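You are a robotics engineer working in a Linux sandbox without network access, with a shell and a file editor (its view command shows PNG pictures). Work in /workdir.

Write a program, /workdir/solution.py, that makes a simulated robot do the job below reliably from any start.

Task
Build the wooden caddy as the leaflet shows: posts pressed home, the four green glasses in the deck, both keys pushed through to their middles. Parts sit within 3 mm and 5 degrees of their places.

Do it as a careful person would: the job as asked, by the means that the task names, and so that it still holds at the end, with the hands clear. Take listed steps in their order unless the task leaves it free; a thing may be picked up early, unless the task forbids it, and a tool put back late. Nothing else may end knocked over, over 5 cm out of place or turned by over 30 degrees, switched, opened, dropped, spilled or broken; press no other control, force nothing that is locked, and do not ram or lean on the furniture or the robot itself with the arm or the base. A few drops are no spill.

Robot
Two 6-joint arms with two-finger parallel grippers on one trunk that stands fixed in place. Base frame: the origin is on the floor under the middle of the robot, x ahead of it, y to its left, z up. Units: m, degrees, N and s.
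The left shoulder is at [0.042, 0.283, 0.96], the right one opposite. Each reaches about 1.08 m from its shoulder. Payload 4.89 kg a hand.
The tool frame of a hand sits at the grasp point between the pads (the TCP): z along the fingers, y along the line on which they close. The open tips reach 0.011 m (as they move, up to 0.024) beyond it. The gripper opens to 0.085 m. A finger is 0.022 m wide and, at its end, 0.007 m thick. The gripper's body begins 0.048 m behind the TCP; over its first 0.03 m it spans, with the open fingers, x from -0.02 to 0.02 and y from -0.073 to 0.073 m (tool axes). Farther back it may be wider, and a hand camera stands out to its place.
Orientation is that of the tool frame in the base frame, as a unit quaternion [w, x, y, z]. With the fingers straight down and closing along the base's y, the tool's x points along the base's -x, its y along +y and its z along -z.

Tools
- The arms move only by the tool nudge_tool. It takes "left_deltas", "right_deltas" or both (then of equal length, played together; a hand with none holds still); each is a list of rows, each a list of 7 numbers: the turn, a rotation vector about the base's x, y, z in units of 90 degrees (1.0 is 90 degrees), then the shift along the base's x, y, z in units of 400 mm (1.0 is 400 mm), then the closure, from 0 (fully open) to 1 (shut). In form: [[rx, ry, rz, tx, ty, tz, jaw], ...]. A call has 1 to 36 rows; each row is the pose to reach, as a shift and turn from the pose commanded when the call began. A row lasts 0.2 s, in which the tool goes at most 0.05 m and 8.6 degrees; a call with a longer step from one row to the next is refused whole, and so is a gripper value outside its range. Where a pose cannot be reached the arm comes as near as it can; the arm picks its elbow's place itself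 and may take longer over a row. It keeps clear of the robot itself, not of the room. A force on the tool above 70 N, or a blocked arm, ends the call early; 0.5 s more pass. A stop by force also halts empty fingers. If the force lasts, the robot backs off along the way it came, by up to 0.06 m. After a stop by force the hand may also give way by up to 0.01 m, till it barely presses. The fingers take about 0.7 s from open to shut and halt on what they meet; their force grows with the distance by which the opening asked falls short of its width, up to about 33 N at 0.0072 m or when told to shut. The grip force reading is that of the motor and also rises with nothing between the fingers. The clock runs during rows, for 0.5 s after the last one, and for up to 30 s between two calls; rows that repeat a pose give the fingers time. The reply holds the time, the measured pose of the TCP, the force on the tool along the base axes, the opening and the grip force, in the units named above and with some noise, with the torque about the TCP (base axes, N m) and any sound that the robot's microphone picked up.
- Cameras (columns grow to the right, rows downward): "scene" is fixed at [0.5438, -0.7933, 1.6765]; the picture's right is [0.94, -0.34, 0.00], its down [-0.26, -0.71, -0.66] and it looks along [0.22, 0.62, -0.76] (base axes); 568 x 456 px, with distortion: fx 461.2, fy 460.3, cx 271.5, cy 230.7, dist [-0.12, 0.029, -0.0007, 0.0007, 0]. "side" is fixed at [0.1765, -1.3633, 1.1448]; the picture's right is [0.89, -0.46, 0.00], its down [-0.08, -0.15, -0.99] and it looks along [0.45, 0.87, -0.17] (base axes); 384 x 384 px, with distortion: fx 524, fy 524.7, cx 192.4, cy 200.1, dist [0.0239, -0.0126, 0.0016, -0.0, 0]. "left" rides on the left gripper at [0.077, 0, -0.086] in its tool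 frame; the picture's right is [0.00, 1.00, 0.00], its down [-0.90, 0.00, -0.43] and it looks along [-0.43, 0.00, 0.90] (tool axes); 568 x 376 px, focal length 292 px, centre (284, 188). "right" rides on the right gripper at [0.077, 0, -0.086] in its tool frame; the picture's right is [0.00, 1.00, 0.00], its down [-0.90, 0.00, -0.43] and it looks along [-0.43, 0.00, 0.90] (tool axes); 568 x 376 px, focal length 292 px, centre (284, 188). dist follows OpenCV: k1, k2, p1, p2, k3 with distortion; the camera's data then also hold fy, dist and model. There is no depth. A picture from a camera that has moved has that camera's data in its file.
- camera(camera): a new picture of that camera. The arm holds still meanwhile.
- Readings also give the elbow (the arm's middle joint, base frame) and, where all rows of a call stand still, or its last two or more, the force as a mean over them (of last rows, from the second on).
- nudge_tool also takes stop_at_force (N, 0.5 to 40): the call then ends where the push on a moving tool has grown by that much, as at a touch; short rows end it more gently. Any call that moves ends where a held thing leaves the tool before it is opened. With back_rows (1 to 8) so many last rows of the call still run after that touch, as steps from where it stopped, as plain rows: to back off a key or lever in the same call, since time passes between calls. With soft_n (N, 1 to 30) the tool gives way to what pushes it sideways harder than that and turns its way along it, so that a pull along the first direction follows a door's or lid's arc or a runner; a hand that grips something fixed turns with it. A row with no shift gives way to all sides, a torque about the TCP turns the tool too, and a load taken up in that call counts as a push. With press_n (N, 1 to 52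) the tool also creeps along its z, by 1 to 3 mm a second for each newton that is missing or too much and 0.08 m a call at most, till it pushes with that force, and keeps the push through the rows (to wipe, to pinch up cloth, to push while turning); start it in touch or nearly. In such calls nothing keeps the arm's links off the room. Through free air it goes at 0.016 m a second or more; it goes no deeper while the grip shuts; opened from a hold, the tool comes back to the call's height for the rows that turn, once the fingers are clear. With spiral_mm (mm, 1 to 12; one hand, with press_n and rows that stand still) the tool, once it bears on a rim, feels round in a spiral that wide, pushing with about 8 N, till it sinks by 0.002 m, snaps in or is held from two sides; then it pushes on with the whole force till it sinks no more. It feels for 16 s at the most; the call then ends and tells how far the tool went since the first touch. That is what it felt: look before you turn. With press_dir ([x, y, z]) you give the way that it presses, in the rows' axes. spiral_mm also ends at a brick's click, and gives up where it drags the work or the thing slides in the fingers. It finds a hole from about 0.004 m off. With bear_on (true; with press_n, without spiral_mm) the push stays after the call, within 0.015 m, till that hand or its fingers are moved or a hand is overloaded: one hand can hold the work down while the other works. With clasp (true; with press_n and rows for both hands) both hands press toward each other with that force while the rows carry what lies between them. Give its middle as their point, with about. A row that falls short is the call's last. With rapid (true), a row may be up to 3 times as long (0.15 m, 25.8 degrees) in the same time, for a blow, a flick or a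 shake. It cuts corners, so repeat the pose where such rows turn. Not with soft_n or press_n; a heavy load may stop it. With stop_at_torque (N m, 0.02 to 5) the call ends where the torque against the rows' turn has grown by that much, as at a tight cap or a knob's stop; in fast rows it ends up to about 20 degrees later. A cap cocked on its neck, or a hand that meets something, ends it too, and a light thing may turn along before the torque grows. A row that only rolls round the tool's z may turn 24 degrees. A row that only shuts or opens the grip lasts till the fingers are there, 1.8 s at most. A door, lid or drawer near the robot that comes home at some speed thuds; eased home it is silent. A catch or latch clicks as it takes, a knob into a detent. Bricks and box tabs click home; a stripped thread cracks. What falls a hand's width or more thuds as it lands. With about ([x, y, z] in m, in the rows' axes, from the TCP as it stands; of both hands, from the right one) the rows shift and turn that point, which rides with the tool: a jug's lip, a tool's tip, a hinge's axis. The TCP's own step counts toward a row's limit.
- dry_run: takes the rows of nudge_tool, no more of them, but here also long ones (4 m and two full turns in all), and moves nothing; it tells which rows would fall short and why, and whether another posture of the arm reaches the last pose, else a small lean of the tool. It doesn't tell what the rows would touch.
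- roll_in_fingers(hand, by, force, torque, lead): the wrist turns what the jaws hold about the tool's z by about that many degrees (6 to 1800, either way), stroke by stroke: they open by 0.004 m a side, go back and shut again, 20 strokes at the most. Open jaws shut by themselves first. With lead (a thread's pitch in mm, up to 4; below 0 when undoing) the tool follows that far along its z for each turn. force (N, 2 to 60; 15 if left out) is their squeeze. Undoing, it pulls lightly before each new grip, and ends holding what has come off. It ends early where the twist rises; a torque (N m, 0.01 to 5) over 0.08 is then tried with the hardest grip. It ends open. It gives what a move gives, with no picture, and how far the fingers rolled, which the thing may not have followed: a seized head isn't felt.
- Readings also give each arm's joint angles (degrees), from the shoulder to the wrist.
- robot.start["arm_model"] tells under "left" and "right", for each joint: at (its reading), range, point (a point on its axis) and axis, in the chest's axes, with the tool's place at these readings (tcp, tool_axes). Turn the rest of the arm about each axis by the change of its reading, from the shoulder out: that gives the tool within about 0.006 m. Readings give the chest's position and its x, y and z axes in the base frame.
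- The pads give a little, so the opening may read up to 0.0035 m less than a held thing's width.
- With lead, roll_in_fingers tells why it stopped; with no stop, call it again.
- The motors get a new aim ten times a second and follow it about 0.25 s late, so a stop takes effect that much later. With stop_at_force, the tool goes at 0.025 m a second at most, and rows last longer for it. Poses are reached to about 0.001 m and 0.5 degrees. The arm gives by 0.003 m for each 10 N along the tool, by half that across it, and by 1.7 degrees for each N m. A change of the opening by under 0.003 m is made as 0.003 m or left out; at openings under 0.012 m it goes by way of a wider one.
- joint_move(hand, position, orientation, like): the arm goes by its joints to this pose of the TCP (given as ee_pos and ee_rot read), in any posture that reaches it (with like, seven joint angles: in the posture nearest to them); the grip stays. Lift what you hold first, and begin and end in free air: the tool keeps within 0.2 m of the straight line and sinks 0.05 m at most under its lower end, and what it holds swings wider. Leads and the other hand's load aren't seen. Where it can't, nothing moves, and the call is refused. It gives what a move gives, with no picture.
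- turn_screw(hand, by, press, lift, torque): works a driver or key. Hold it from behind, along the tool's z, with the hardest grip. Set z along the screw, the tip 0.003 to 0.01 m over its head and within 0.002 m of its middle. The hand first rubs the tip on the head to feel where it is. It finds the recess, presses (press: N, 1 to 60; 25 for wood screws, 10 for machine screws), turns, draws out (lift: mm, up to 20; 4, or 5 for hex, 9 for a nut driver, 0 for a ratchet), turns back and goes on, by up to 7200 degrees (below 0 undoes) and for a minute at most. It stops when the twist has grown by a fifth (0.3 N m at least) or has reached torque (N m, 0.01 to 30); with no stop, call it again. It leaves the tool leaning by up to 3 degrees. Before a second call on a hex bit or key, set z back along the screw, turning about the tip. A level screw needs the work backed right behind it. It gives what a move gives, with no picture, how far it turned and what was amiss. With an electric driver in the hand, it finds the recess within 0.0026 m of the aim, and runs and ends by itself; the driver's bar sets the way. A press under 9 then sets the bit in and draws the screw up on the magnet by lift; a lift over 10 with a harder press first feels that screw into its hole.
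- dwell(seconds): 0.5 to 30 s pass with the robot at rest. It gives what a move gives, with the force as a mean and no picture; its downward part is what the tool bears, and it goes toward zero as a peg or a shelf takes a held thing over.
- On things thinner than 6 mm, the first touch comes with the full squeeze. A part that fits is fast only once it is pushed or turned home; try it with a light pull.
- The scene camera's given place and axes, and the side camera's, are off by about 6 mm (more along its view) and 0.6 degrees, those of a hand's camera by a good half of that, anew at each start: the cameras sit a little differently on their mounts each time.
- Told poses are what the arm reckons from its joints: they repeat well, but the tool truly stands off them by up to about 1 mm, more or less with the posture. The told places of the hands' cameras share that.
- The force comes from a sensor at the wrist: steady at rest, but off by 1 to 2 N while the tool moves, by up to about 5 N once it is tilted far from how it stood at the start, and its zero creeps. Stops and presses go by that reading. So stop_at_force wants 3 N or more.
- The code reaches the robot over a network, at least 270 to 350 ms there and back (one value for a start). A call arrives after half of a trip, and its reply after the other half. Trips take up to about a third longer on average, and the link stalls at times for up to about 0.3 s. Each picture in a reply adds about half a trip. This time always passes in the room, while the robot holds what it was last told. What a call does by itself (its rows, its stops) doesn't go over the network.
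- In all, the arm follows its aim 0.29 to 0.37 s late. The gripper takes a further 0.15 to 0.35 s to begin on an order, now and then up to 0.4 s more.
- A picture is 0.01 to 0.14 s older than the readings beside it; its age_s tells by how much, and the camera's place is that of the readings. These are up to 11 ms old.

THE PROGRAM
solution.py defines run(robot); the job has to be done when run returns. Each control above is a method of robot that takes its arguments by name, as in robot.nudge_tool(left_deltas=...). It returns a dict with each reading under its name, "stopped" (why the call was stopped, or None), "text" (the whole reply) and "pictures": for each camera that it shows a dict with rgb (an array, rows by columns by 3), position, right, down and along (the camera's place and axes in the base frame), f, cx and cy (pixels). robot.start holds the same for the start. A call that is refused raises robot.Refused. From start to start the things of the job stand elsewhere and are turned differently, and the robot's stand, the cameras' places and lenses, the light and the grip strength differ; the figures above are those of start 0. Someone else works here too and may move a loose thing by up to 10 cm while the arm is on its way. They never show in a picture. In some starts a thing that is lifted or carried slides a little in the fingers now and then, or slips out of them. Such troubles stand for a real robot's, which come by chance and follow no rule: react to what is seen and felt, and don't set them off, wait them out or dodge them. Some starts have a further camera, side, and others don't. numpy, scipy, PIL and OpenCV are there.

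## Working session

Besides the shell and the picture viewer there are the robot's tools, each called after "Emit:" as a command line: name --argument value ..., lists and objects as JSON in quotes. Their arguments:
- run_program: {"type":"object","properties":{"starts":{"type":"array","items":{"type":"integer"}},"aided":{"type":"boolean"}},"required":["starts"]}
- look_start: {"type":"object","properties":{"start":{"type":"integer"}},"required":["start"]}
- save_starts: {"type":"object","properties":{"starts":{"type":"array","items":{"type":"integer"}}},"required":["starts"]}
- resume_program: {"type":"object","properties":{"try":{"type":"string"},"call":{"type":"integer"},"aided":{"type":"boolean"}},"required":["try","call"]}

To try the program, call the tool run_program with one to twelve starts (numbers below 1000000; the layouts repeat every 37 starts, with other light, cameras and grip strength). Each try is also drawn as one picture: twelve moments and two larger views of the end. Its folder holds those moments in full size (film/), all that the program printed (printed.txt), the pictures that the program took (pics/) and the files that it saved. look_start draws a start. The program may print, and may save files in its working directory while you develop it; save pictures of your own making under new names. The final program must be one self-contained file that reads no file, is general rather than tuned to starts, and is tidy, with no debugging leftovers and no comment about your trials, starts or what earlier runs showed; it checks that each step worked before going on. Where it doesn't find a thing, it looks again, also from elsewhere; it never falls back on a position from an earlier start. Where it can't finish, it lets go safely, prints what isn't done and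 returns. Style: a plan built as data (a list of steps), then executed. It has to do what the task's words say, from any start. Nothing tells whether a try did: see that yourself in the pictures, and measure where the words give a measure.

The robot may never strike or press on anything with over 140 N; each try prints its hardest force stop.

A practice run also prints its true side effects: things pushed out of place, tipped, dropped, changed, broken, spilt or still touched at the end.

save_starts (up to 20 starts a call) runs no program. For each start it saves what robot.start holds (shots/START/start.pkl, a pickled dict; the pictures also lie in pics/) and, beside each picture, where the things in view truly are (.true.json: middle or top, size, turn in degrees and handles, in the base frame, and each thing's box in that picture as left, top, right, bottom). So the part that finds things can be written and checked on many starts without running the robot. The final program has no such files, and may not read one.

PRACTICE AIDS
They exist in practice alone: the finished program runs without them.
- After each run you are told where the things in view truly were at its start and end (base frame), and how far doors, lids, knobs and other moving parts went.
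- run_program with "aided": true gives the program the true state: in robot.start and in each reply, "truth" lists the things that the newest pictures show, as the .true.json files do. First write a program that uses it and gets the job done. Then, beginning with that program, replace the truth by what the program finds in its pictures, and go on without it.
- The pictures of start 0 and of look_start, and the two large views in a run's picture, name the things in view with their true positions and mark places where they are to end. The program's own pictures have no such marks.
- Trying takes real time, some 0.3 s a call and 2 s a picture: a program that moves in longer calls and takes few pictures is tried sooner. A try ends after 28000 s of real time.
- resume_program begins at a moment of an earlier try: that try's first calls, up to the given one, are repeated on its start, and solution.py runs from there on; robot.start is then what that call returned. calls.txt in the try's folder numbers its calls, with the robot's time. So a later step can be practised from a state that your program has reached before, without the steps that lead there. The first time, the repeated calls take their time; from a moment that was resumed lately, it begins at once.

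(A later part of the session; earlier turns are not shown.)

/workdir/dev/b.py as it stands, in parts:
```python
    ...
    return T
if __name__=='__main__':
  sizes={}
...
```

```bash
cd /workdir; cat > dev/base0.py <<'E'
import numpy as np, pickle, json
from scipy.spatial.transform import Rotation as Rot
def quatR(q): return Rot.from_quat([q[1],q[2],q[3],q[0]]).as_matrix()
DOWN=np.diag([-1.,1.,-1.])
def rot(axis,deg):
    a=np.eye(3)['xyz'.index(axis)] if isinstance(axis,str) else np.array(axis,float)/np.linalg.norm(axis)
    return Rot.from_rotvec(a*np.radians(deg)).as_matrix()
class Arm:
    def __init__(s,robot,side):
        s.r=robot;s.side=side
        s.p=np.array(robot.start[side+'_ee_pos']);s.R=quatR(robot.start[side+'_ee_rot']);s.jaw=max(0,1-robot.start[side+'_finger_gap']/0.085)
        s.n=0
    def move(s,p=None,R=None,gap=None,v=0.04,hold=0,**kw):
        p=s.p if p is None else np.array(p,float);R=s.R if R is None else R
        jaw=s.jaw if gap is None else float(np.clip(1-gap/0.085,0,1))
        rv=Rot.from_matrix(R@s.R.T).as_rotvec();d=p-s.p
        n=int(max(1,np.ceil(np.linalg.norm(d)/v),np.ceil(np.degrees(np.linalg.norm(rv))/8)))
        rows=[[*(rv*k/n/(np.pi/2)),*(d*k/n/0.4),jaw] for k in range(1,n+1)]
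        rows+=rows[-1:]*hold
        o=s.r.nudge_tool(**{s.side+'_deltas':[[float(x) for x in r] for r in rows]},**kw)
        s.jaw=jaw
        mp=np.array(o[s.side+'_ee_pos'])
        if o['stopped'] or np.linalg.norm(mp-p)>0.01: print('STOP',o['stopped'],o['text']);s.p=mp;s.R=quatR(o[s.side+'_ee_rot'])
        else: s.p=p;s.R=R
        print(s.side,o['t'],np.round(p,4),mp,o[s.side+'_ee_rot'],o[s.side+'_ft_force'],o[s.side+'_finger_gap'],o[s.side+'_joint angles'],list(o['pictures']))
        return o
    def snap(s,name,cam=None):
        o=s.r.camera(camera=cam or s.side)
        pickle.dump(o,open(name+'.pkl','wb'))
        return o
    def view(s,target,dist,R):
        along=R@np.array([-0.43,0,0.903])
        cam=np.array(target)-along*dist
        return s.move(cam-R@np.array([0.077,0,-0.086]),R)
E
cat dev/base0.py > solution.py; cat >> solution.py <<'E'
def run(robot):
    import os;print(os.getcwd(),[m for m in dir(robot) if not m.startswith('_')])
    L=Arm(robot,'left');R=Arm(robot,'right')
    # start 4: deck at .585,.08; leaflet at .932,-.314
    o=R.move([0.55,-0.3,1.1],DOWN);print(o['text'],o.keys())
    Rl=rot('y',-35)@DOWN
    R.view([0.90,-0.314,0.89],0.30,Rl);o=R.snap('leaf');print(o['text'],o.keys())
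    for i,y in enumerate([-0.21,-0.42]):
        for j,(x,z) in enumerate([(0.92,0.94),(0.87,0.84)]):
            R.view([x,y,z],0.175,Rl);R.snap(f'leaf{i}{j}')
    R.move([0.55,-0.3,1.0],DOWN)
    V=rot('y',25.5)@DOWN
    R.view([0.6,-0.25,0.77],0.3,V);R.snap('gl')
    R.view([0.565,-0.307,0.77],0.17,V);R.snap('gl2')
    R.move([0.5,-0.35,1.1],DOWN)
    L.view([0.568,0.336,0.78],0.17,V);L.snap('posts')
    L.view([0.74,0.336,0.78],0.15,V);L.snap('keys')
    L.view([0.70,0.2,0.78],0.16,V);L.snap('base')
    L.view([0.55,0.2,0.78],0.16,V);L.snap('deck')
    L.view([0.60,0.08,0.78],0.25,V);L.snap('all')
    L.view([0.6,0.336,0.78],0.2,rot('z',-90)@rot('y',-25)@DOWN);L.snap('posts2')
    L.view([0.6,0.2,0.78],0.22,rot('z',-90)@rot('y',-35)@DOWN);L.snap('deck2')
    L.view([0.74,0.336,0.78],0.2,rot('z',-70)@rot('y',-25)@DOWN);L.snap('keys2')
E
```

```text
(no output)
```

Emit:
run_program --starts '[4]' --aided true

```text
start 4: the program ran to its end; ended at 44 s after 33 calls; force stops 0; side effects: none; picture: runs/003_start4/film.png
truly, at the start (base frame, m): pale key middle [0.74, 0.365, 0.784], turned -90.0 degrees; pale key middle [0.74, 0.305, 0.784], turned -90.0 degrees; caddy deck middle [0.585, 0.08, 0.783], turned -90.0 degrees; caddy handle middle [0.505, 0.08, 0.785], turned -90.0 degrees; green shot glass middle [0.47, -0.215, 0.801], turned -37.0 degrees; green shot glass middle [0.641, -0.129, 0.801], turned 161.0 degrees; green shot glass middle [0.565, -0.307, 0.781], turned -37.0 degrees; green shot glass middle [0.715, -0.214, 0.801], turned -16.0 degrees; caddy post middle [0.568, 0.375, 0.778], turned 2.0 degrees; caddy post middle [0.568, 0.297, 0.778], turned 2.0 degrees; kitchen scale tare button middle [0.744, 0.495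, 0.779], slid to -0.0 (shut 0.0, open 0.002); caddy base middle [0.7, 0.08, 0.779], turned -90.0 degrees; long grey work board middle [0.63, 0.08, 0.769], turned -90.0 degrees; table carton top flap middle [0.855, 0.26, 0.828], turned to -0.0 degrees (shut 0.0, open 100.0); table carton front wall middle [0.829, 0.26, 0.795], turned to -0.0 degrees (shut 0.0, open 90.0); caddy leaflet middle [0.932, -0.314, 0.893], turned -92.0 degrees
truly, at the end (base frame, m): pale key middle [0.74, 0.365, 0.784], turned -90.0 degrees; pale key middle [0.74, 0.305, 0.784], turned -90.0 degrees; caddy deck middle [0.585, 0.08, 0.783], turned -90.0 degrees; caddy handle middle [0.505, 0.08, 0.785], turned -90.0 degrees; green shot glass middle [0.47, -0.215, 0.801], turned -37.0 degrees; green shot glass middle [0.641, -0.129, 0.801], turned 161.0 degrees; green shot glass middle [0.565, -0.307, 0.781], turned -37.0 degrees; green shot glass middle [0.715, -0.214, 0.801], turned -16.0 degrees; caddy post middle [0.568, 0.375, 0.778], turned 2.0 degrees; caddy post middle [0.568, 0.297, 0.778], turned 2.0 degrees; kitchen scale tare button middle [0.744, 0.495, 0.779], slid to -0.0 (shut 0.0, open 0.002); shot glass middle [0.857, 0.337, 0.794], turned 0.0 degrees; table carton front wall middle [0.829, 0.26, 0.795], turned to -0.0 degrees (shut 0.0, open 90.0); table carton top flap middle [0.855, 0.26, 0.828], turned to -0.0 degrees (shut 0.0, open 100.0); shot glass middle [0.91, 0.337, 0.794], turned -90.0 degrees; table carton slotted tuck middle [0.882, 0.26, 0.818], turned to 0.0 degrees (shut 0.0, open 80.0)
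truly, parts that move: kitchen scale tare button slides from 0 (shut) to 2 (open) mm: -0 at the start, -0 to -0 on the way, -0 at the end; table carton top flap turns from 0 (shut) to 100 (open) degrees: -0 at the start, -0 to -0 on the way, -0 at the end; table carton front wall turns from 0 (shut) to 90 (open) degrees: -0 at the start, -0 to -0 on the way, -0 at the end; table carton slotted tuck turns from 0 (shut) to 80 (open) degrees: 0 at the start, 0 to 0 on the way, 0 at the end
  ] [ 0.8805 -0.2097  0.9998] [0.299, 0.001, 0.954, -0.001] [-1.2, -0.5, 0.0] 0.0853 [6.4, 37.6, 0.0, 75.8, 148.0, 93.7, 5.3] []
right 8.4 [ 0.8301 -0.21    0.9   ] [ 0.8302 -0.2096  0.9003] [0.302, 0.001, 0.953, 0.0] [-1.4, -0.6, -0.1] 0.0853 [6.8, 39.0, 0.0, 90.5, 164.5, 94.0, 5.7] []
right 11.2 [ 0.8801 -0.42    1.    ] [ 0.8798 -0.4201  1.0005] [0.301, 0.001, 0.954, 0.0] [-1.2, -0.2, 0.4] 0.0853 [-11.3, 33.3, 0.0, 82.8, 150.6, 83.5, -9.3] []
right 13.2 [ 0.8301 -0.42    0.9   ] [ 0.8301 -0.4202  0.9   ] [0.301, 0.001, 0.953, 0.0] [-1.3, -0.9, 0.3] 0.0853 [-12.3, 35.3, 0.0, 97.3, 167.1, 83.0, -10.0] []
right 16.4 [ 0.55 -0.3   1.  ] [ 0.5497 -0.3     0.9999] [0.003, 0.002, 1.0, 0.001] [-0.1, -0.2, -0.6] 0.0853 [-1.7, 2.7, 0.0, 108.7, 111.7, 89.9, -1.5] []
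right 18.2 [ 0.6327 -0.25    0.9593] [ 0.6324 -0.2493  0.9593] [-0.221, 0.001, 0.975, -0.002] [1.6, -1.1, -0.8] 0.0853 [3.2, 30.7, 0.0, 74.8, 80.0, 88.9, 3.0] []
right 20.4 [ 0.5976 -0.307   0.8293] [ 0.5979 -0.3069  0.8288] [-0.221, 0.002, 0.975, -0.001] [1.7, -0.7, -1.0] 0.0853 [-1.8, 32.6, 0.0, 93.0, 100.1, 90.9, -1.4] []
right 23.5 [ 0.5  -0.35  1.1 ] [ 0.5    -0.3501  1.0998] [0.002, 0.001, 1.0, 0.001] [-0.4, -0.2, -0.2] 0.0853 [-8.5, -9.0, 0.0, 104.6, 95.8, 89.9, -8.4] []
left 25.6 [0.6006 0.336  0.8393] [0.5996 0.336  0.8394] [-0.222, 0.001, 0.975, -0.001] [0.7, -0.2, 0.9] 0.0853 [-4.5, 31.6, 0.0, 92.8, 98.8, 91.9, -4.2] []
left 28.0 [0.7726 0.336  0.8193] [0.7718 0.3362 0.8196] [-0.222, 0.001, 0.975, -0.001] [0.3, -0.4, 0.9] 0.0853 [-3.6, 54.9, 0.0, 53.5, 82.8, 91.5, -3.3] []
left 30.2 [0.7326 0.2    0.8293] [0.732  0.2004 0.8294] [-0.221, 0.001, 0.975, 0.0] [1.0, -0.1, 0.8] 0.0853 [6.2, 52.1, 0.0, 57.3, 84.0, 87.4, 5.5] []
left 32.4 [0.5826 0.2    0.8293] [0.5817 0.2002 0.8295] [-0.22, 0.001, 0.976, -0.001] [0.9, -0.6, 0.4] 0.0853 [7.7, 33.8, 0.0, 90.8, 99.4, 86.6, 6.8] []
left 34.8 [0.6326 0.08   0.9193] [0.6323 0.0796 0.9195] [-0.221, 0.002, 0.975, -0.001] [0.6, -0.3, 0.4] 0.0853 [16.5, 40.6, 0.0, 64.7, 80.7, 82.9, 14.8] []
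left 38.9 [0.6    0.3841 0.8619] [0.5998 0.3838 0.8623] [0.155, 0.691, 0.69, -0.153] [0.0, -1.4, -1.1] 0.0853 [-21.3, 18.9, 0.0, 113.4, 122.9, 66.7, -113.3] []
left 40.9 [0.6    0.279  0.8622] [0.5996 0.2786 0.8628] [0.21, 0.675, 0.675, -0.21] [0.1, -0.8, -1.2] 0.0853 [-14.0, 20.5, 0.0, 114.9, 126.1, 56.6, -106.8] []
left 43.3 [0.7235 0.3812 0.8619] [0.7237 0.3818 0.8621] [0.178, 0.56, 0.8, -0.123] [-0.3, -0.7, -1.1] 0.0853 [-17.5, 30.1, 0.0, 99.3, 130.7, 65.0, -87.2] []
```

```bash
cd /workdir; ls runs runs/003_start4 runs/003_start4/*/ . pics; head -c 5500 runs/003_start4/printed.txt; head -c 600 runs/003_start4/calls.txt
```

```text
.:
dev
pics
runs
shots
solution.py
start0
v

pics:

runs:
003_start4

runs/003_start4:
all.pkl
base.pkl
calls.txt
deck.pkl
deck2.pkl
film
film.png
gl.pkl
gl2.pkl
keys.pkl
keys2.pkl
leaf.pkl
leaf00.pkl
leaf01.pkl
leaf10.pkl
leaf11.pkl
pics
posts.pkl
posts2.pkl
printed.txt
solution.py

runs/003_start4/film/:
00_0s.png
01_6s.png
02_6s.png
03_12s.png
04_18s.png
05_18s.png
06_23s.png
07_23s.png
08_30s.png
09_39s.png
10_39s.png
11_44s.png

runs/003_start4/pics/:
000_left.json
000_left.png
000_right.json
000_right.png
000_scene.json
000_scene.png
000_side.json
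000_side.png
003_right.json
003_right.png
006_right.json
006_right.png
008_right.json
008_right.png
010_right.json
010_right.png
013_right.json
013_right.png
017_right.json
017_right.png
019_right.json
019_right.png
023_left.json
023_left.png
025_left.json
025_left.png
028_left.json
028_left.png
030_left.json
030_left.png
032_left.json
032_left.png
035_left.json
035_left.png
037_left.json
037_left.png
039_left.json
039_left.png
/workdir/runs/003_start4 ['Refused', 'start']
right 1.9 [ 0.55 -0.3   1.1 ] [ 0.5503 -0.3004  1.1003] [0.001, 0.0, 1.0, 0.002] [-0.1, 0.0, -0.5] 0.0853 [-1.8, -0.5, 0.0, 96.8, 96.4, 89.8, -1.7] []
t: 1.9
left_ee_pos: [0.5545, 0.3898, 1.0454]
left_ee_rot: [0.001, 0.001, 1.0, 0.0]
left_ft_force: [-0.1, 0.2, 0.0]
left_wrist_torque: [-0.02, -0.02, 0.01]
left_finger_gap: 0.0853
left_gripper_force: 0.1
left_joint angles: [-12.2, -0.5, 0.0, 104.9, 104.5, 90.0, -12.3]
left_elbow: [0.0578, 0.4119, 1.3851]
right_ee_pos: [0.5503, -0.3004, 1.1003]
right_ee_rot: [0.001, 0.0, 1.0, 0.002]
right_ft_force: [-0.1, 0.0, -0.5]
right_wrist_torque: [0.0, 0.0, -0.02]
right_finger_gap: 0.0853
right_gripper_force: 0.1
right_joint angles: [-1.8, -0.5, 0.0, 96.8, 96.4, 89.8, -1.7]
right_elbow: [0.0558, -0.4131, 1.3849]
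right joints allow a turn about the tool's z of: [170.0, -170.0]
chest position: [0.0001, -0.0001, 0.9601]
chest axes: [[1.0, -0.0001, -0.0001], [0.0001, 1.0, 0.0], [0.0001, 0.0, 1.0]] dict_keys(['stopped', 'text', 't', 'left_ee_pos', 'left_ee_rot', 'left_ft_force', 'left_wrist_torque', 'left_finger_gap', 'left_gripper_force', 'left_joint angles', 'left_elbow', 'right_ee_pos', 'right_ee_rot', 'right_ft_force', 'right_wrist_torque', 'right_finger_gap', 'right_gripper_force', 'right_joint angles', 'right_elbow', "right joints allow a turn about the tool's z of", 'chest position', 'chest axes', 'truth', 'pictures'])
right 4.0 [ 0.7513 -0.314   1.0116] [ 0.7507 -0.3141  1.0118] [0.299, 0.0, 0.954, 0.0] [-2.0, -0.3, -0.1] 0.0853 [-2.9, 18.3, 0.0, 104.1, 157.2, 88.4, -2.4] []
taken dict_keys(['stopped', 'text', 'taken', 'truth', 'pictures'])
right 6.4 [ 0.8801 -0.21    1.    ] [ 0.8805 -0.2097  0.9998] [0.299, 0.001, 0.954, -0.001] [-1.2, -0.5, 0.0] 0.0853 [6.4, 37.6, 0.0, 75.8, 148.0, 93.7, 5.3] []
right 8.4 [ 0.8301 -0.21    0.9   ] [ 0.8302 -0.2096  0.9003] [0.302, 0.001, 0.953, 0.0] [-1.4, -0.6, -0.1] 0.0853 [6.8, 39.0, 0.0, 90.5, 164.5, 94.0, 5.7] []
right 11.2 [ 0.8801 -0.42    1.    ] [ 0.8798 -0.4201  1.0005] [0.301, 0.001, 0.954, 0.0] [-1.2, -0.2, 0.4] 0.0853 [-11.3, 33.3, 0.0, 82.8, 150.6, 83.5, -9.3] []
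right 13.2 [ 0.8301 -0.42    0.9   ] [ 0.8301 -0.4202  0.9   ] [0.301, 0.001, 0.953, 0.0] [-1.3, -0.9, 0.3] 0.0853 [-12.3, 35.3, 0.0, 97.3, 167.1, 83.0, -10.0] []
right 16.4 [ 0.55 -0.3   1.  ] [ 0.5497 -0.3     0.9999] [0.003, 0.002, 1.0, 0.001] [-0.1, -0.2, -0.6] 0.0853 [-1.7, 2.7, 0.0, 108.7, 111.7, 89.9, -1.5] []
right 18.2 [ 0.6327 -0.25    0.9593] [ 0.6324 -0.2493  0.9593] [-0.221, 0.001, 0.975, -0.002] [1.6, -1.1, -0.8] 0.0853 [3.2, 30.7, 0.0, 74.8, 80.0, 88.9, 3.0] []
right 20.4 [ 0.5976 -0.307   0.8293] [ 0.5979 -0.3069  0.8288] [-0.221, 0.002, 0.975, -0.001] [1.7, -0.7, -1.0] 0.0853 [-1.8, 32.6, 0.0, 93.0, 100.1, 90.9, -1.4] []
right 23.5 [ 0.5  -0.35  1.1 ] [ 0.5    -0.3501  1.0998] [0.002, 0.001, 1.0, 0.001] [-0.4, -0.2, -0.2] 0.0853 [-8.5, -9.0, 0.0, 104.6, 95.8, 89.9, -8.4] []
left 25.6 [0.6006 0.336  0.8393] [0.5996 0.336  0.8394] [-0.222, 0.001, 0.975, -0.001] [0.7, -0.2, 0.9] 0.0853 [-4.5, 31.6, 0.0, 92.8, 98.8, 91.9, -4.2] []
left 28.0 [0.7726 0.336  0.8193] [0.7718 0.3362 0.8196] [-0.222, 0.001, 0.975, -0.001] [0.3, -0.4, 0.9] 0.0853 [-3.6, 54.9, 0.0, 53.5, 82.8, 91.5, -3.3] []
left 30.2 [0.7326 0.2    0.8293] [0.732  0.2004 0.8294] [-0.221, 0.001, 0.975, 0.0] [1.0, -0.1, 0.8] 0.0853 [6.2, 52.1, 0.0, 57.3, 84.0, 87.4, 5.5] []
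left 32.4 [0.5826 0.2    0.8293] [0.5817 0.2002 0.8295] [-0.22, 0.001, 0.976, -0.001] [0.9, -0.6, 0.4] 0.0853 [7.7, 33.8, 0.0, 90.8, 99.4, 86.6, 6.8] []
left 34.8 [0.6326 0.08   0.9193] [0.6323 0.0796 0.9195] [-0.221, 0.002, 0.975, -0.001] [0.6, -0.3, 0.4] 0.0853 [16.5, 40.6, 0.0, 64.7, 80.7, 82.9, 14.8] []
left 38.9 [0.6    0.3841 0.8619] [0.5998 0.3838 0.8623] [0.155, 0.691, 0.69, -0.153] [0.0, -1.4, -1.1] 0.0853 [-21.3, 18.9, 0.0, 113.4, 122.9, 66.7, -113.3] []
left 40.9 [0.6    0.279  0.8622] [0.5996 0.2786 0.8628] [0.21, 0.675, 0.675, -0.21] [0.1, -0.8, -1.2] 0.0853 [-14.0, 20.5, 0.0, 114.9, 126.1, 56.6, -106.8] []
left 43.3 [0.7235 0.3812 0.8619] [0.7237 0.3818 0.8621] [0.178, 0.56, 0.8, -0.123] [-0.3, -0.7, -1.1] 0.0853 [-17.5, 30.1, 0.0, 99.3, 130.7, 65.0, -87.2] []
1 1.9 s nudge_tool
2 4.0 s nudge_tool
3 4.3 s camera
4 6.4 s nudge_tool
5 6.7 s camera
6 8.4 s nudge_tool
7 8.8 s camera
8 11.2 s nudge_tool
9 11.5 s camera
10 13.2 s nudge_tool
11 13.5 s camera
12 16.4 s nudge_tool
13 18.2 s nudge_tool
14 18.5 s camera
15 20.4 s nudge_tool
16 20.8 s camera
17 23.5 s nudge_tool
18 25.6 s nudge_tool
19 25.9 s camera
20 28.0 s nudge_tool
21 28.4 s camera
22 30.2 s nudge_tool
23 30.5 s camera
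24 32.4 s nudge_tool
25 32.7 s camera
26 34.8 s nudge_tool
27 35.1 s camera
28 38.9 s nudge_tool
29 39.2 s camera
30 40.9 s nudge_tool
31 41.2 s camera
32 43.3 s nudge_tool
```

```bash
cd /workdir; cat > dev/mont.py <<'E'
import sys,pickle,numpy as np,cv2
def load(f):
    if f.endswith('.pkl'):
        o=pickle.load(open(f,'rb')); p=list(o['pictures'].values())[0]; return p['rgb'][...,::-1].copy()
    return cv2.imread(f)
def mont(ims,cols,s=1,out=None,labels=None):
    ims=[cv2.resize(i,None,fx=s,fy=s,interpolation=cv2.INTER_CUBIC if s>1 else cv2.INTER_AREA) for i in ims]
    h=max(i.shape[0] for i in ims);w=max(i.shape[1] for i in ims)
    rows=-(-len(ims)//cols);M=np.zeros((rows*h,cols*w,3),np.uint8)
    for k,i in enumerate(ims):
        if i.ndim==2:i=np.dstack([i]*3)
        if labels: i=i.copy();cv2.putText(i,str(labels[k]),(4,14),0,0.45,(0,255,255),1)
        M[k//cols*h:k//cols*h+i.shape[0],k%cols*w:k%cols*w+i.shape[1]]=i
    cv2.imwrite(out or '/workdir/v/m.png',M)
if __name__=='__main__':
    mont([load(f) for f in sys.argv[4:]],int(sys.argv[2]),float(sys.argv[3]),sys.argv[1],[f.split('/')[-1] for f in sys.argv[4:]])
E
r=runs/003_start4; python3 dev/mont.py v/a.png 2 1.7 $r/leaf00.pkl $r/leaf10.pkl $r/leaf01.pkl $r/leaf11.pkl; python3 -c "
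import cv2
a=cv2.imread('v/a.png');h,w=a.shape[:2]
for i in (0,1):
  for j in (0,1): a[i*h//2:(i+1)*h//2,j*w//2:(j+1)*w//2]=a[i*h//2:(i+1)*h//2,j*w//2:(j+1)*w//2][::-1,::-1].copy()
cv2.imwrite('v/a.png',a)"; python3 dev/mont.py v/b.png 2 1.5 $r/{posts,keys,base,deck,posts2,deck2}.pkl
```

```text
(no output)
```

View /workdir/v/a.png

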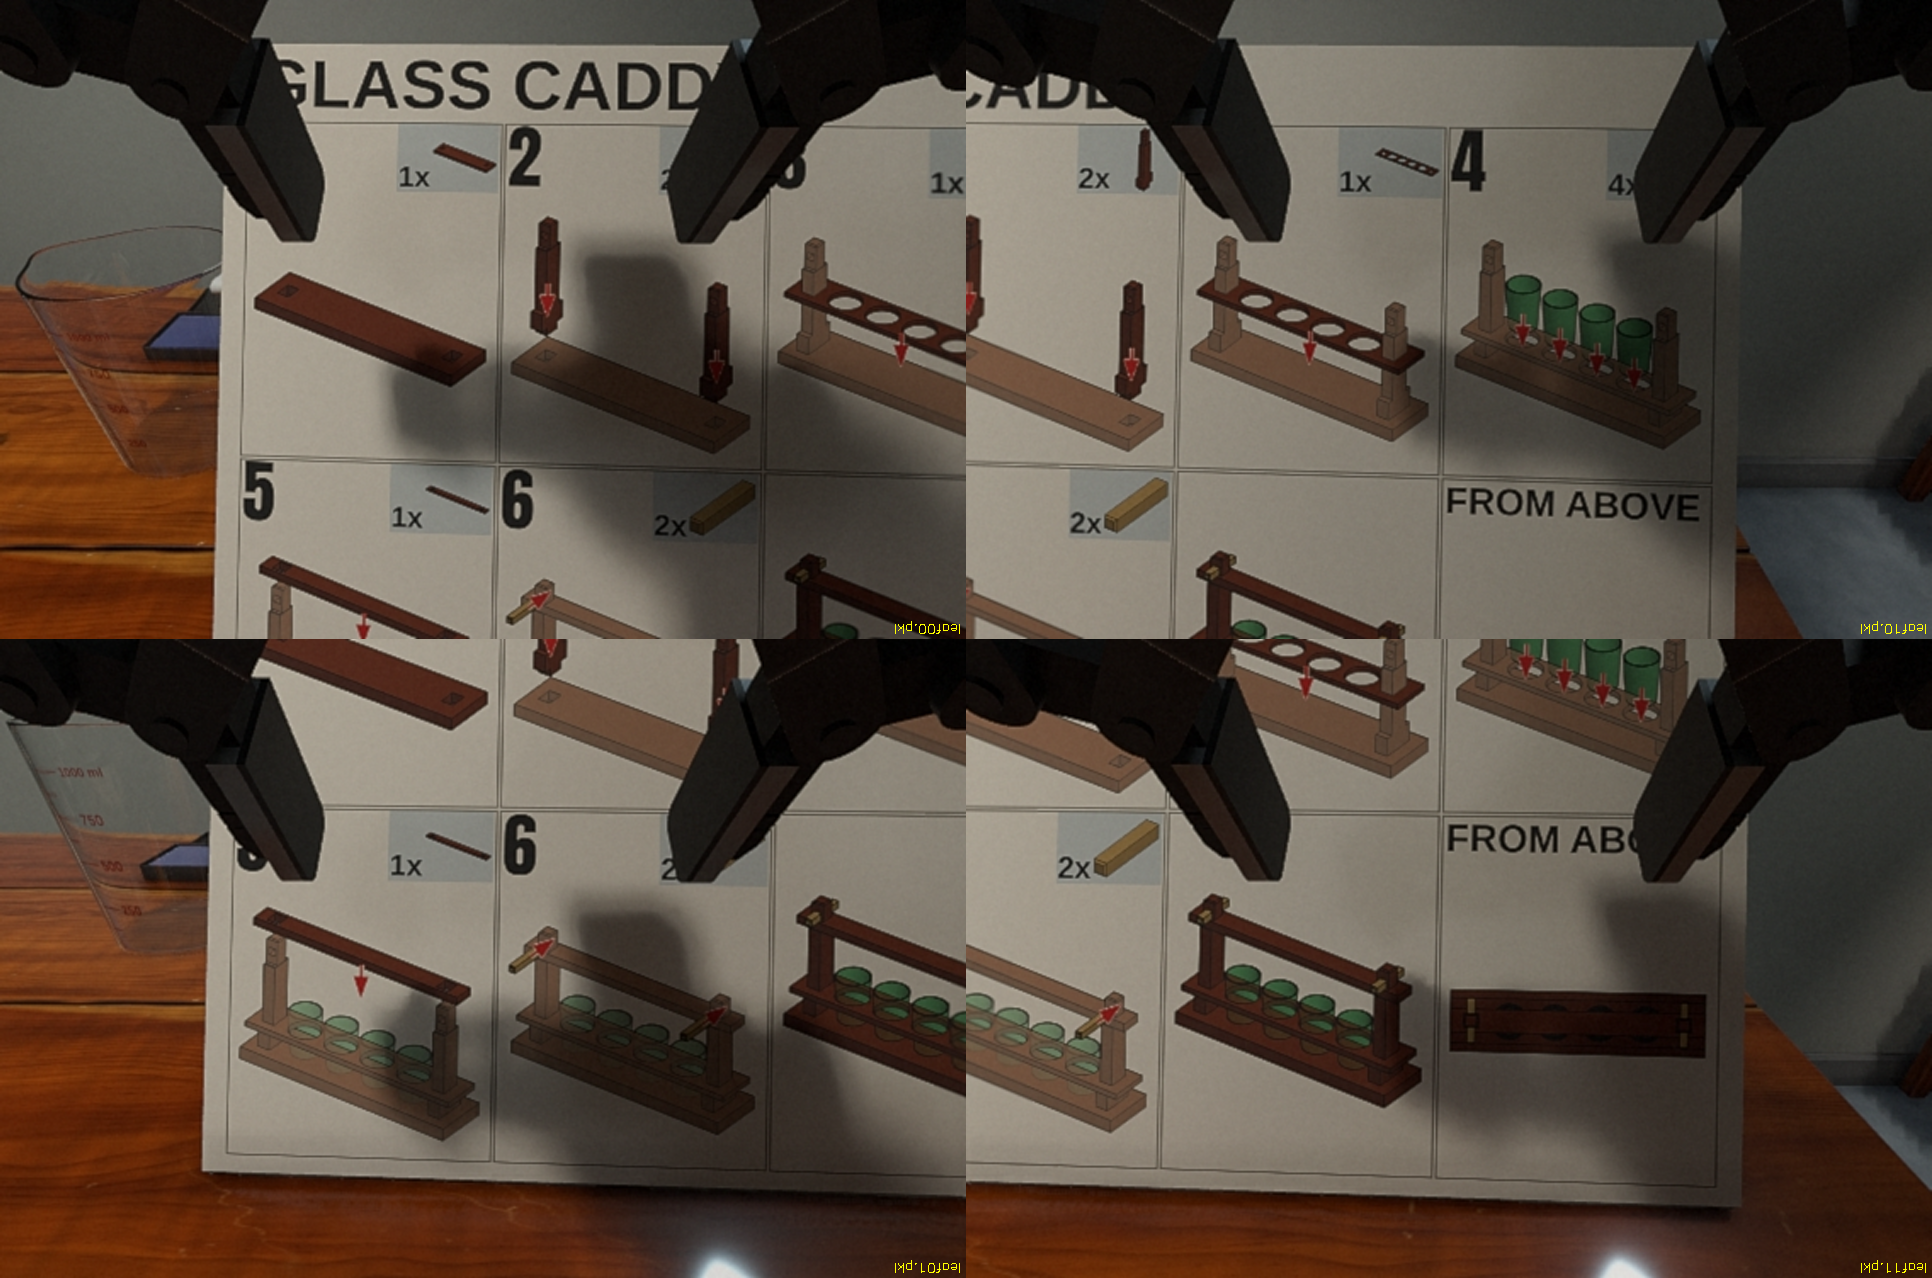

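View /workdir/v/b.png

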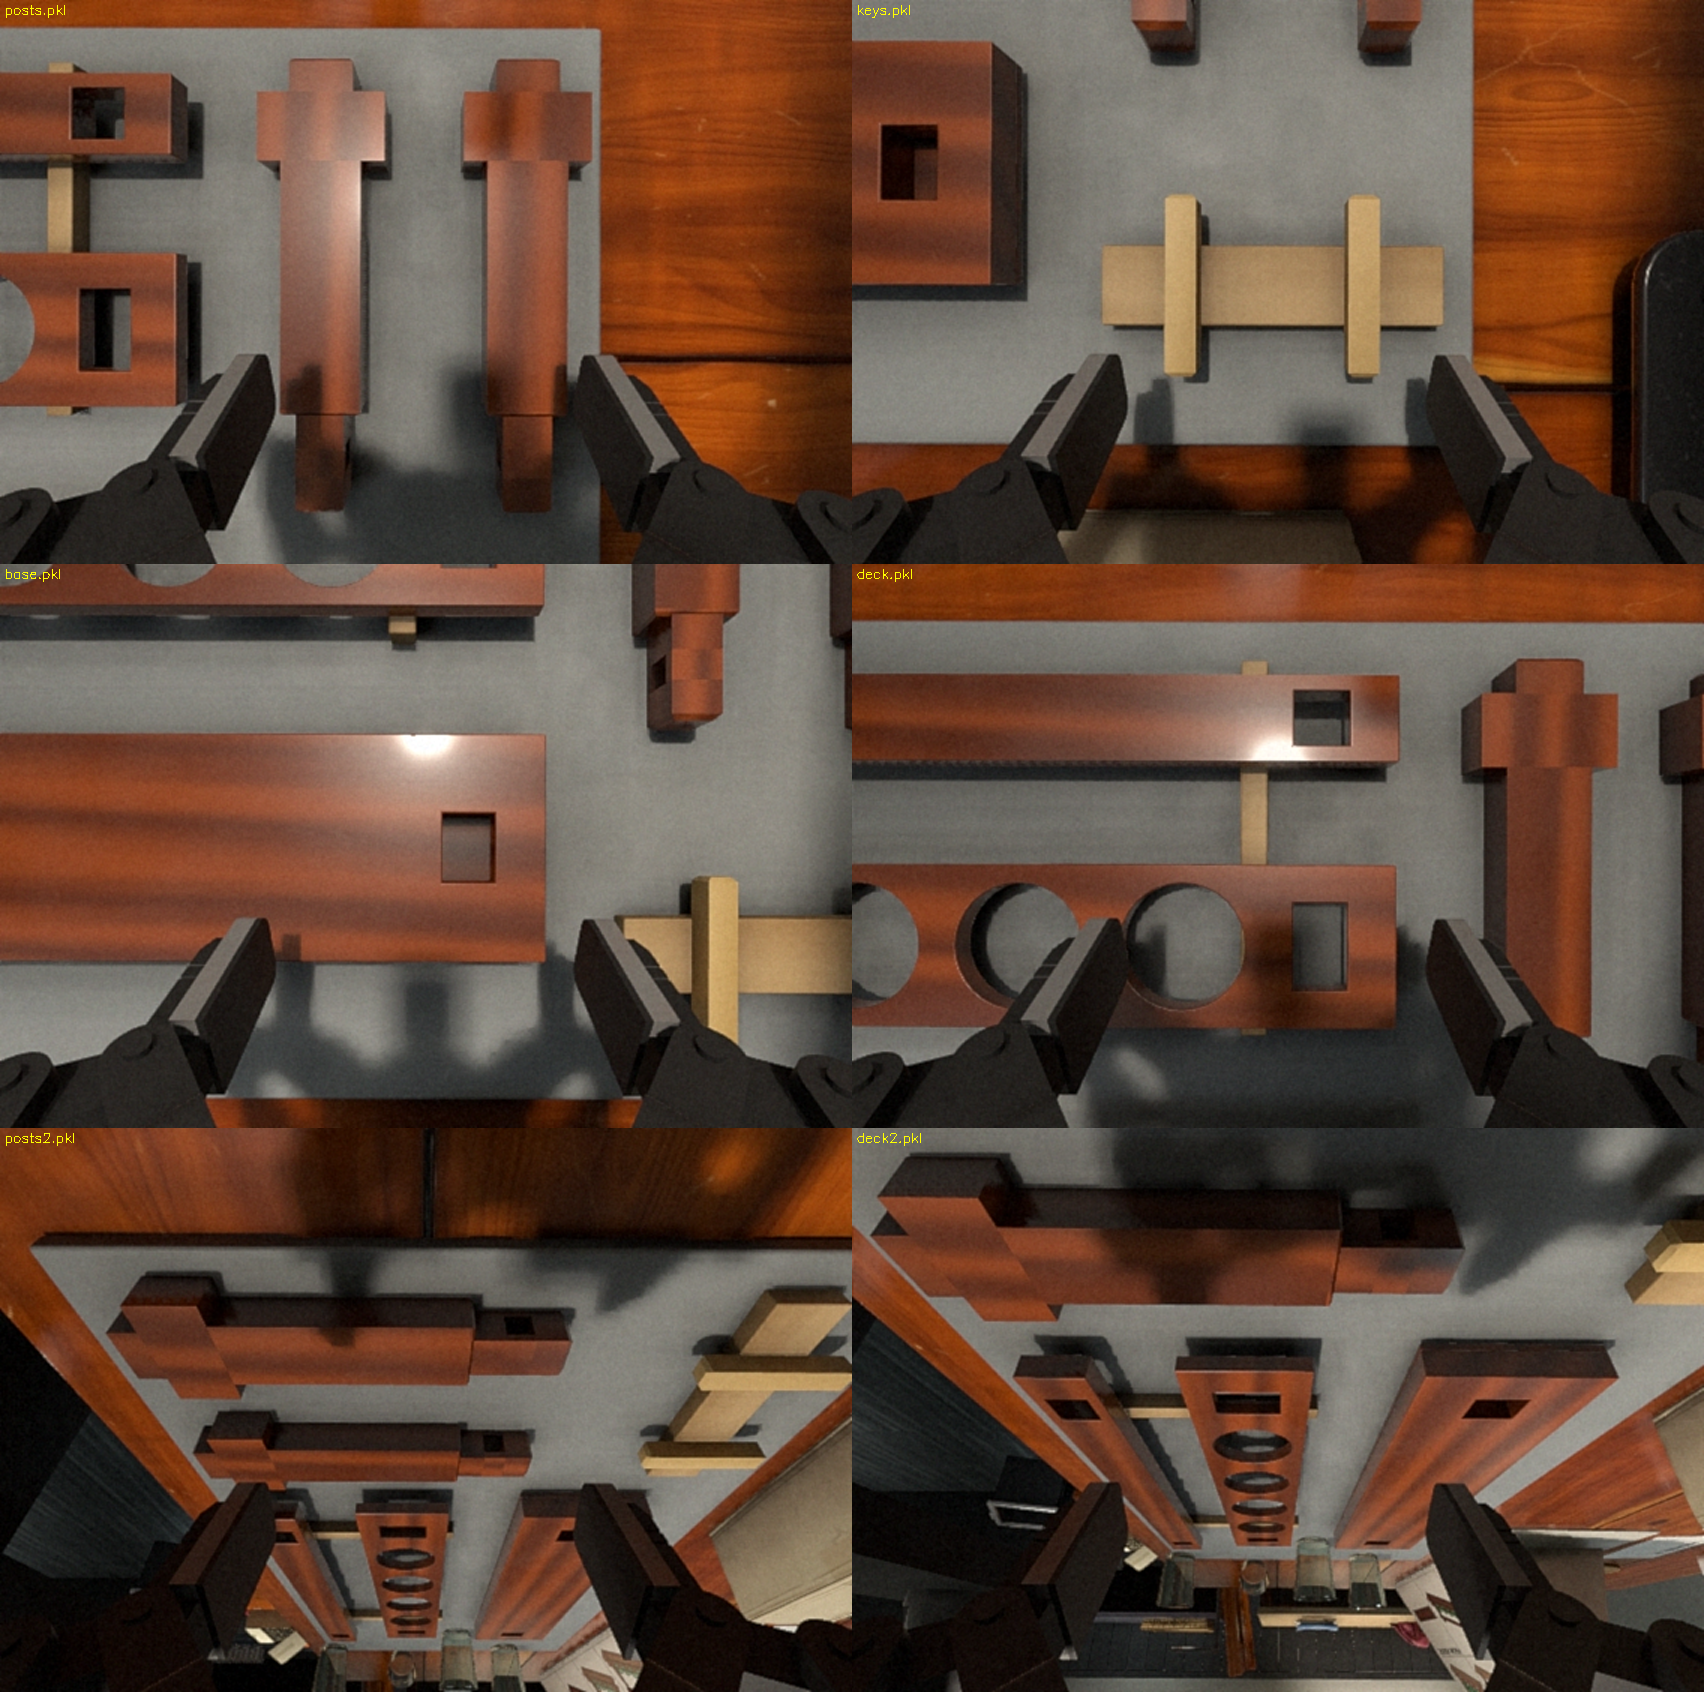

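```bash
cd /workdir; cat > dev/rect.py <<'E'
import pickle,numpy as np,cv2
def pic(f):
    o=pickle.load(open(f,'rb')); return list(o['pictures'].values())[0]
def project(p,X):
    d=np.asarray(X,float)-p['position']
    z=d@p['along'];x=d@p['right']/z;y=d@p['down']/z
    if 'dist' in p:
        k1,k2,p1,p2,k3=p['dist'];r=x*x+y*y;g=1+k1*r+k2*r*r+k3*r**3
        x,y=x*g+2*p1*x*y+p2*(r+2*x*x),y*g+p1*(r+2*y*y)+2*p2*x*y
    return np.stack([p['cx']+p['f']*x,p['cy']+p.get('fy',p['f'])*y],-1)
def rect(p,o,u,v,w,h,s=5,grid=True,gain=1):
    a=(np.arange(int(w*s))-w*s/2+.5)/s/1000;b=(np.arange(int(h*s))-h*s/2+.5)/s/1000
    X=np.array(o)+a[None,:,None]*np.array(u,float)+b[:,None,None]*np.array(v,float)
    m=(project(p,X)-0.5).astype(np.float32)
    im=cv2.remap(p['rgb'][...,::-1].copy(),m[...,0],m[...,1],cv2.INTER_CUBIC)
    im=(255*(im/255.)**(1/gain)).astype(np.uint8)
    if grid:
        ov=im.copy()
        for k in range(-int(w/20)*10,int(w/2)+1,10):
            x=int((k+w/2)*s);cv2.line(ov,(x,0),(x,im.shape[0]),(255,255,0),1);cv2.putText(im,str(k),(x+1,10),0,0.35,(0,255,255));cv2.putText(ov,str(k),(x+1,10),0,0.35,(0,255,255))
        for k in range(-int(h/20)*10,int(h/2)+1,10):
            y=int((k+h/2)*s);cv2.line(ov,(0,y),(im.shape[1],y),(255,255,0),1);cv2.putText(im,str(k),(0,y-1),0,0.35,(0,255,255));cv2.putText(ov,str(k),(0,y-1),0,0.35,(0,255,255))
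        im=cv2.addWeighted(im,.75,ov,.25,0)
    return im
def prof(p,o,u,v,w,h=3):
    im=rect(p,o,u,v,w,h,10,False).astype(float).mean(0)
    g=np.linalg.norm(np.gradient(cv2.GaussianBlur(im,(1,9),2),axis=0),axis=1)
    from scipy.signal import find_peaks
    k,_=find_peaks(g,height=1.2,prominence=1)
    return [(round((i+.5)/10-w/2,1),round(g[i],1)) for i in map(int,k)]
E
cat > dev/c.py <<'E'
from rect import *
np.set_printoptions(legacy='1.25')
r='/workdir/runs/003_start4/'
X,Y,Z=np.eye(3)
p=pic(r+'posts.pkl');o=np.array([.568,.297,.787])
for y in (0,12.5,20): print('post along y',y,prof(p,o+Y*y/1e3,X,Y,190,2))
for x in (-84,-80,-60,0,60,70,80,84): print('post across',x,prof(p,o+X*x/1e3,Y,X,70,1))
p=pic(r+'base.pkl');o=np.array([.70,.08,.789])
print('base y',prof(p,o+Y*.13,Y,X,80));print('base x',prof(p,o+Y*.137,X,Y,100))
p=pic(r+'deck.pkl');o=np.array([.585,.08,.787])
print('deck y (100)',prof(p,o+Y*.1,Y,X,200));print('deck x',prof(p,o+Y*.137,X,Y,100));print('deck x',prof(p,o+Y*.09,X,Y,100))
o=np.array([.505,.08,.791])
print('h y (100)',prof(p,o+Y*.1,Y,X,200));print('h x',prof(p,o+Y*.137,X,Y,50))
p=pic(r+'keys.pkl');o=np.array([.74,.305,.789])
print('k y',prof(p,o,Y,X,40));print('k x',prof(p,o,X,Y,80));o=np.array([.74,.335,.779]);print('rest',prof(p,o,X,Y,80),prof(p,o,Y,X,150))
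a=rect(pic(r+'posts.pkl'),[.568,.297,.787],X,Y,190,60,8,gain=1.4)
b=rect(pic(r+'posts2.pkl'),[.568+.06,.375+.009,.778],X,-Z,76,30,20,gain=2.2)
c=rect(pic(r+'keys.pkl'),[.74,.305,.789],X,Y,76,20,20)
d=np.hstack([rect(pic(r+'base.pkl'),[.70,.217,.789],X,Y,38,30,20,gain=1.5),rect(pic(r+'keys.pkl'),[.70,.217,.789],X,Y,38,30,20,gain=2)])
cv2.imwrite('/workdir/v/a.png',np.vstack([a,b,c,d]))
E
python3 dev/c.py;  r=runs/003_start4; python3 dev/mont.py v/b.png 1 2 $r/{gl,gl2}.pkl
```

```text
post along y 0 [(-84.5, 12.9), (-83.7, 6.9), (-68.7, 1.2), (-58.6, 1.6), (-46.2, 3.9), (-43.1, 1.3), (-18.2, 1.2), (-9.8, 1.4), (-2.8, 1.2), (30.3, 2.2), (32.8, 1.5), (46.8, 1.4), (48.2, 5.2), (49.1, 7.5), (57.1, 1.3), (61.3, 1.6), (71.8, 1.5), (84.6, 7.7), (88.2, 2.4)]
post along y 12.5 [(-92.8, 1.2), (-83.3, 2.2), (-72.2, 8.5), (-46.1, 2.3), (-23.8, 1.6), (-12.5, 1.5), (3.2, 1.3), (47.1, 1.8), (48.2, 6.9), (49.1, 6.2), (55.8, 1.4), (62.8, 2.1), (68.6, 1.4), (75.8, 1.4), (80.2, 1.2), (84.1, 1.5), (88.1, 1.2)]
post along y 20 [(-81.2, 1.3), (-76.5, 1.8), (-72.0, 5.0), (-60.4, 1.3), (-52.5, 1.4), (-47.0, 4.7), (-46.1, 27.8), (-44.0, 5.6), (-41.0, 1.9), (-38.9, 9.5), (-36.2, 1.2), (52.8, 1.3), (60.8, 2.6), (63.9, 2.0), (65.8, 1.7)]
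post across -84 [(-11.4, 5.2), (11.0, 6.1), (19.6, 1.4), (27.5, 1.6), (31.2, 1.4)]
post across -80 [(-34.2, 1.2), (-32.0, 1.4), (-28.4, 1.4), (-27.4, 1.3), (-14.6, 1.6), (-11.9, 4.1), (11.9, 6.4), (13.0, 7.2), (14.2, 1.5), (15.2, 2.0), (17.4, 1.8), (22.5, 1.3)]
post across -60 [(-23.9, 4.0), (-19.6, 1.3), (-18.2, 1.3), (-17.4, 1.5), (-13.4, 1.2), (-7.4, 1.5), (9.0, 1.4), (15.8, 1.5), (23.6, 16.0), (26.5, 9.5), (28.5, 1.7)]
post across 0 [(-30.2, 1.4), (-19.4, 1.3), (-15.2, 4.5), (-8.9, 1.5), (3.5, 1.5), (9.5, 1.3), (11.5, 1.6), (14.5, 12.8), (18.0, 9.9), (22.1, 1.5), (33.0, 1.4)]
post across 60 [(-29.9, 1.5), (-29.1, 1.4), (-22.1, 8.8), (-20.1, 2.0), (-18.1, 1.4), (-12.9, 1.3), (-11.2, 1.4), (-10.4, 2.1), (-9.6, 5.7), (1.5, 1.9), (5.0, 2.0), (9.2, 10.4), (10.6, 7.4), (12.8, 2.4), (17.1, 1.5), (29.2, 1.6)]
post across 70 [(-27.8, 2.3), (-26.6, 19.4), (-25.1, 4.8), (-20.1, 2.9), (-16.9, 1.6), (-9.9, 1.6), (-3.4, 1.2), (4.5, 1.2), (8.6, 2.6), (9.5, 1.8), (11.4, 3.6), (15.2, 1.9), (22.0, 1.4), (29.7, 1.5), (34.5, 1.6)]
post across 80 [(-30.6, 20.1), (-29.6, 1.7), (-25.4, 2.9), (-21.9, 1.6), (-20.6, 3.8), (-13.8, 1.3), (-12.9, 1.3), (-9.6, 2.1), (-6.4, 2.1), (-5.6, 1.3), (-4.1, 1.2), (0.5, 2.2), (32.5, 1.7)]
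post across 84 [(-33.9, 2.3), (-32.6, 20.7), (-31.4, 1.6), (-23.9, 2.4), (-20.1, 3.7), (-9.8, 1.8), (-6.6, 1.5), (-4.6, 2.8), (-0.4, 1.9), (1.8, 1.4), (5.0, 2.4), (8.1, 3.2), (9.0, 2.3), (20.6, 1.7)]
base y [(-27.1, 1.2), (-4.9, 9.4), (-4.1, 6.3), (12.2, 10.6), (14.2, 14.5), (15.2, 1.7), (30.8, 3.9), (31.7, 8.5)]
base x [(-39.4, 4.5), (-38.5, 14.7), (-37.4, 2.2), (-15.9, 1.4), (-11.8, 18.4), (-9.6, 4.9), (-7.1, 5.5), (-5.2, 1.9), (11.6, 7.4), (12.8, 13.7), (19.8, 1.3), (34.0, 1.6), (39.8, 9.1), (41.0, 10.1)]
deck y (100) [(-95.0, 3.7), (-94.0, 7.4), (-91.2, 1.2), (-88.5, 6.1), (-82.8, 12.9), (-57.9, 5.8), (-53.2, 7.0), (-45.8, 6.7), (-33.5, 3.7), (-19.5, 6.1), (-16.5, 1.3), (-10.2, 1.3), (2.2, 1.2), (3.8, 2.0), (6.3, 3.1), (7.2, 3.4), (8.2, 8.4), (13.5, 1.4), (24.8, 2.4), (28.1, 1.8), (35.6, 1.3), (38.9, 1.4), (42.1, 10.6), (43.2, 12.3), (44.1, 7.3), (44.8, 9.2), (61.4, 12.8), (65.1, 2.2), (66.8, 1.5), (69.6, 2.8), (73.2, 12.4), (84.6, 7.5), (92.2, 6.1), (95.4, 1.6), (99.7, 2.2)]
deck x [(-43.8, 1.4), (-27.9, 4.6), (-15.6, 10.1), (-14.0, 4.2), (16.0, 7.4), (16.7, 3.2), (20.2, 1.4), (29.0, 3.6), (35.0, 1.4)]
deck x [(-28.9, 5.9), (-28.2, 6.5), (-26.2, 1.4), (-21.9, 9.1), (-20.2, 7.7), (-12.0, 1.4), (18.7, 7.7), (22.2, 6.7), (23.0, 4.4), (26.0, 1.4), (28.8, 5.9)]
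h y (100) [(24.0, 1.6), (25.2, 20.8), (43.9, 2.6), (44.9, 20.8), (45.8, 7.1), (59.6, 1.6), (60.9, 2.8), (61.8, 11.7), (82.8, 14.8), (83.8, 1.6), (89.8, 9.6), (99.1, 1.8)]
h x [(-21.9, 1.3), (-13.8, 4.1), (-8.8, 15.3), (-4.9, 5.3), (1.2, 9.3), (3.2, 1.3), (10.8, 16.6), (14.8, 2.9), (15.6, 24.2), (18.0, 3.9), (21.1, 1.8), (22.8, 10.9)]
k y [(-5.8, 6.8), (3.4, 2.3), (4.4, 22.4), (5.9, 13.3), (8.6, 2.0)]
k x [(-29.1, 6.4), (-27.9, 3.2), (-17.8, 1.7), (28.5, 7.9), (29.8, 4.3), (31.8, 5.3), (34.2, 1.4)]
rest [(-19.9, 1.7), (-17.9, 1.5), (-13.1, 6.8), (14.1, 18.6), (16.0, 11.4), (18.0, 1.5)] [(-60.0, 6.0), (-38.4, 6.5), (-27.5, 21.4), (-25.9, 12.5), (-23.0, 2.0), (23.8, 13.0), (25.2, 20.5), (36.2, 8.1), (57.8, 6.2), (61.6, 1.2), (68.2, 7.3)]
```

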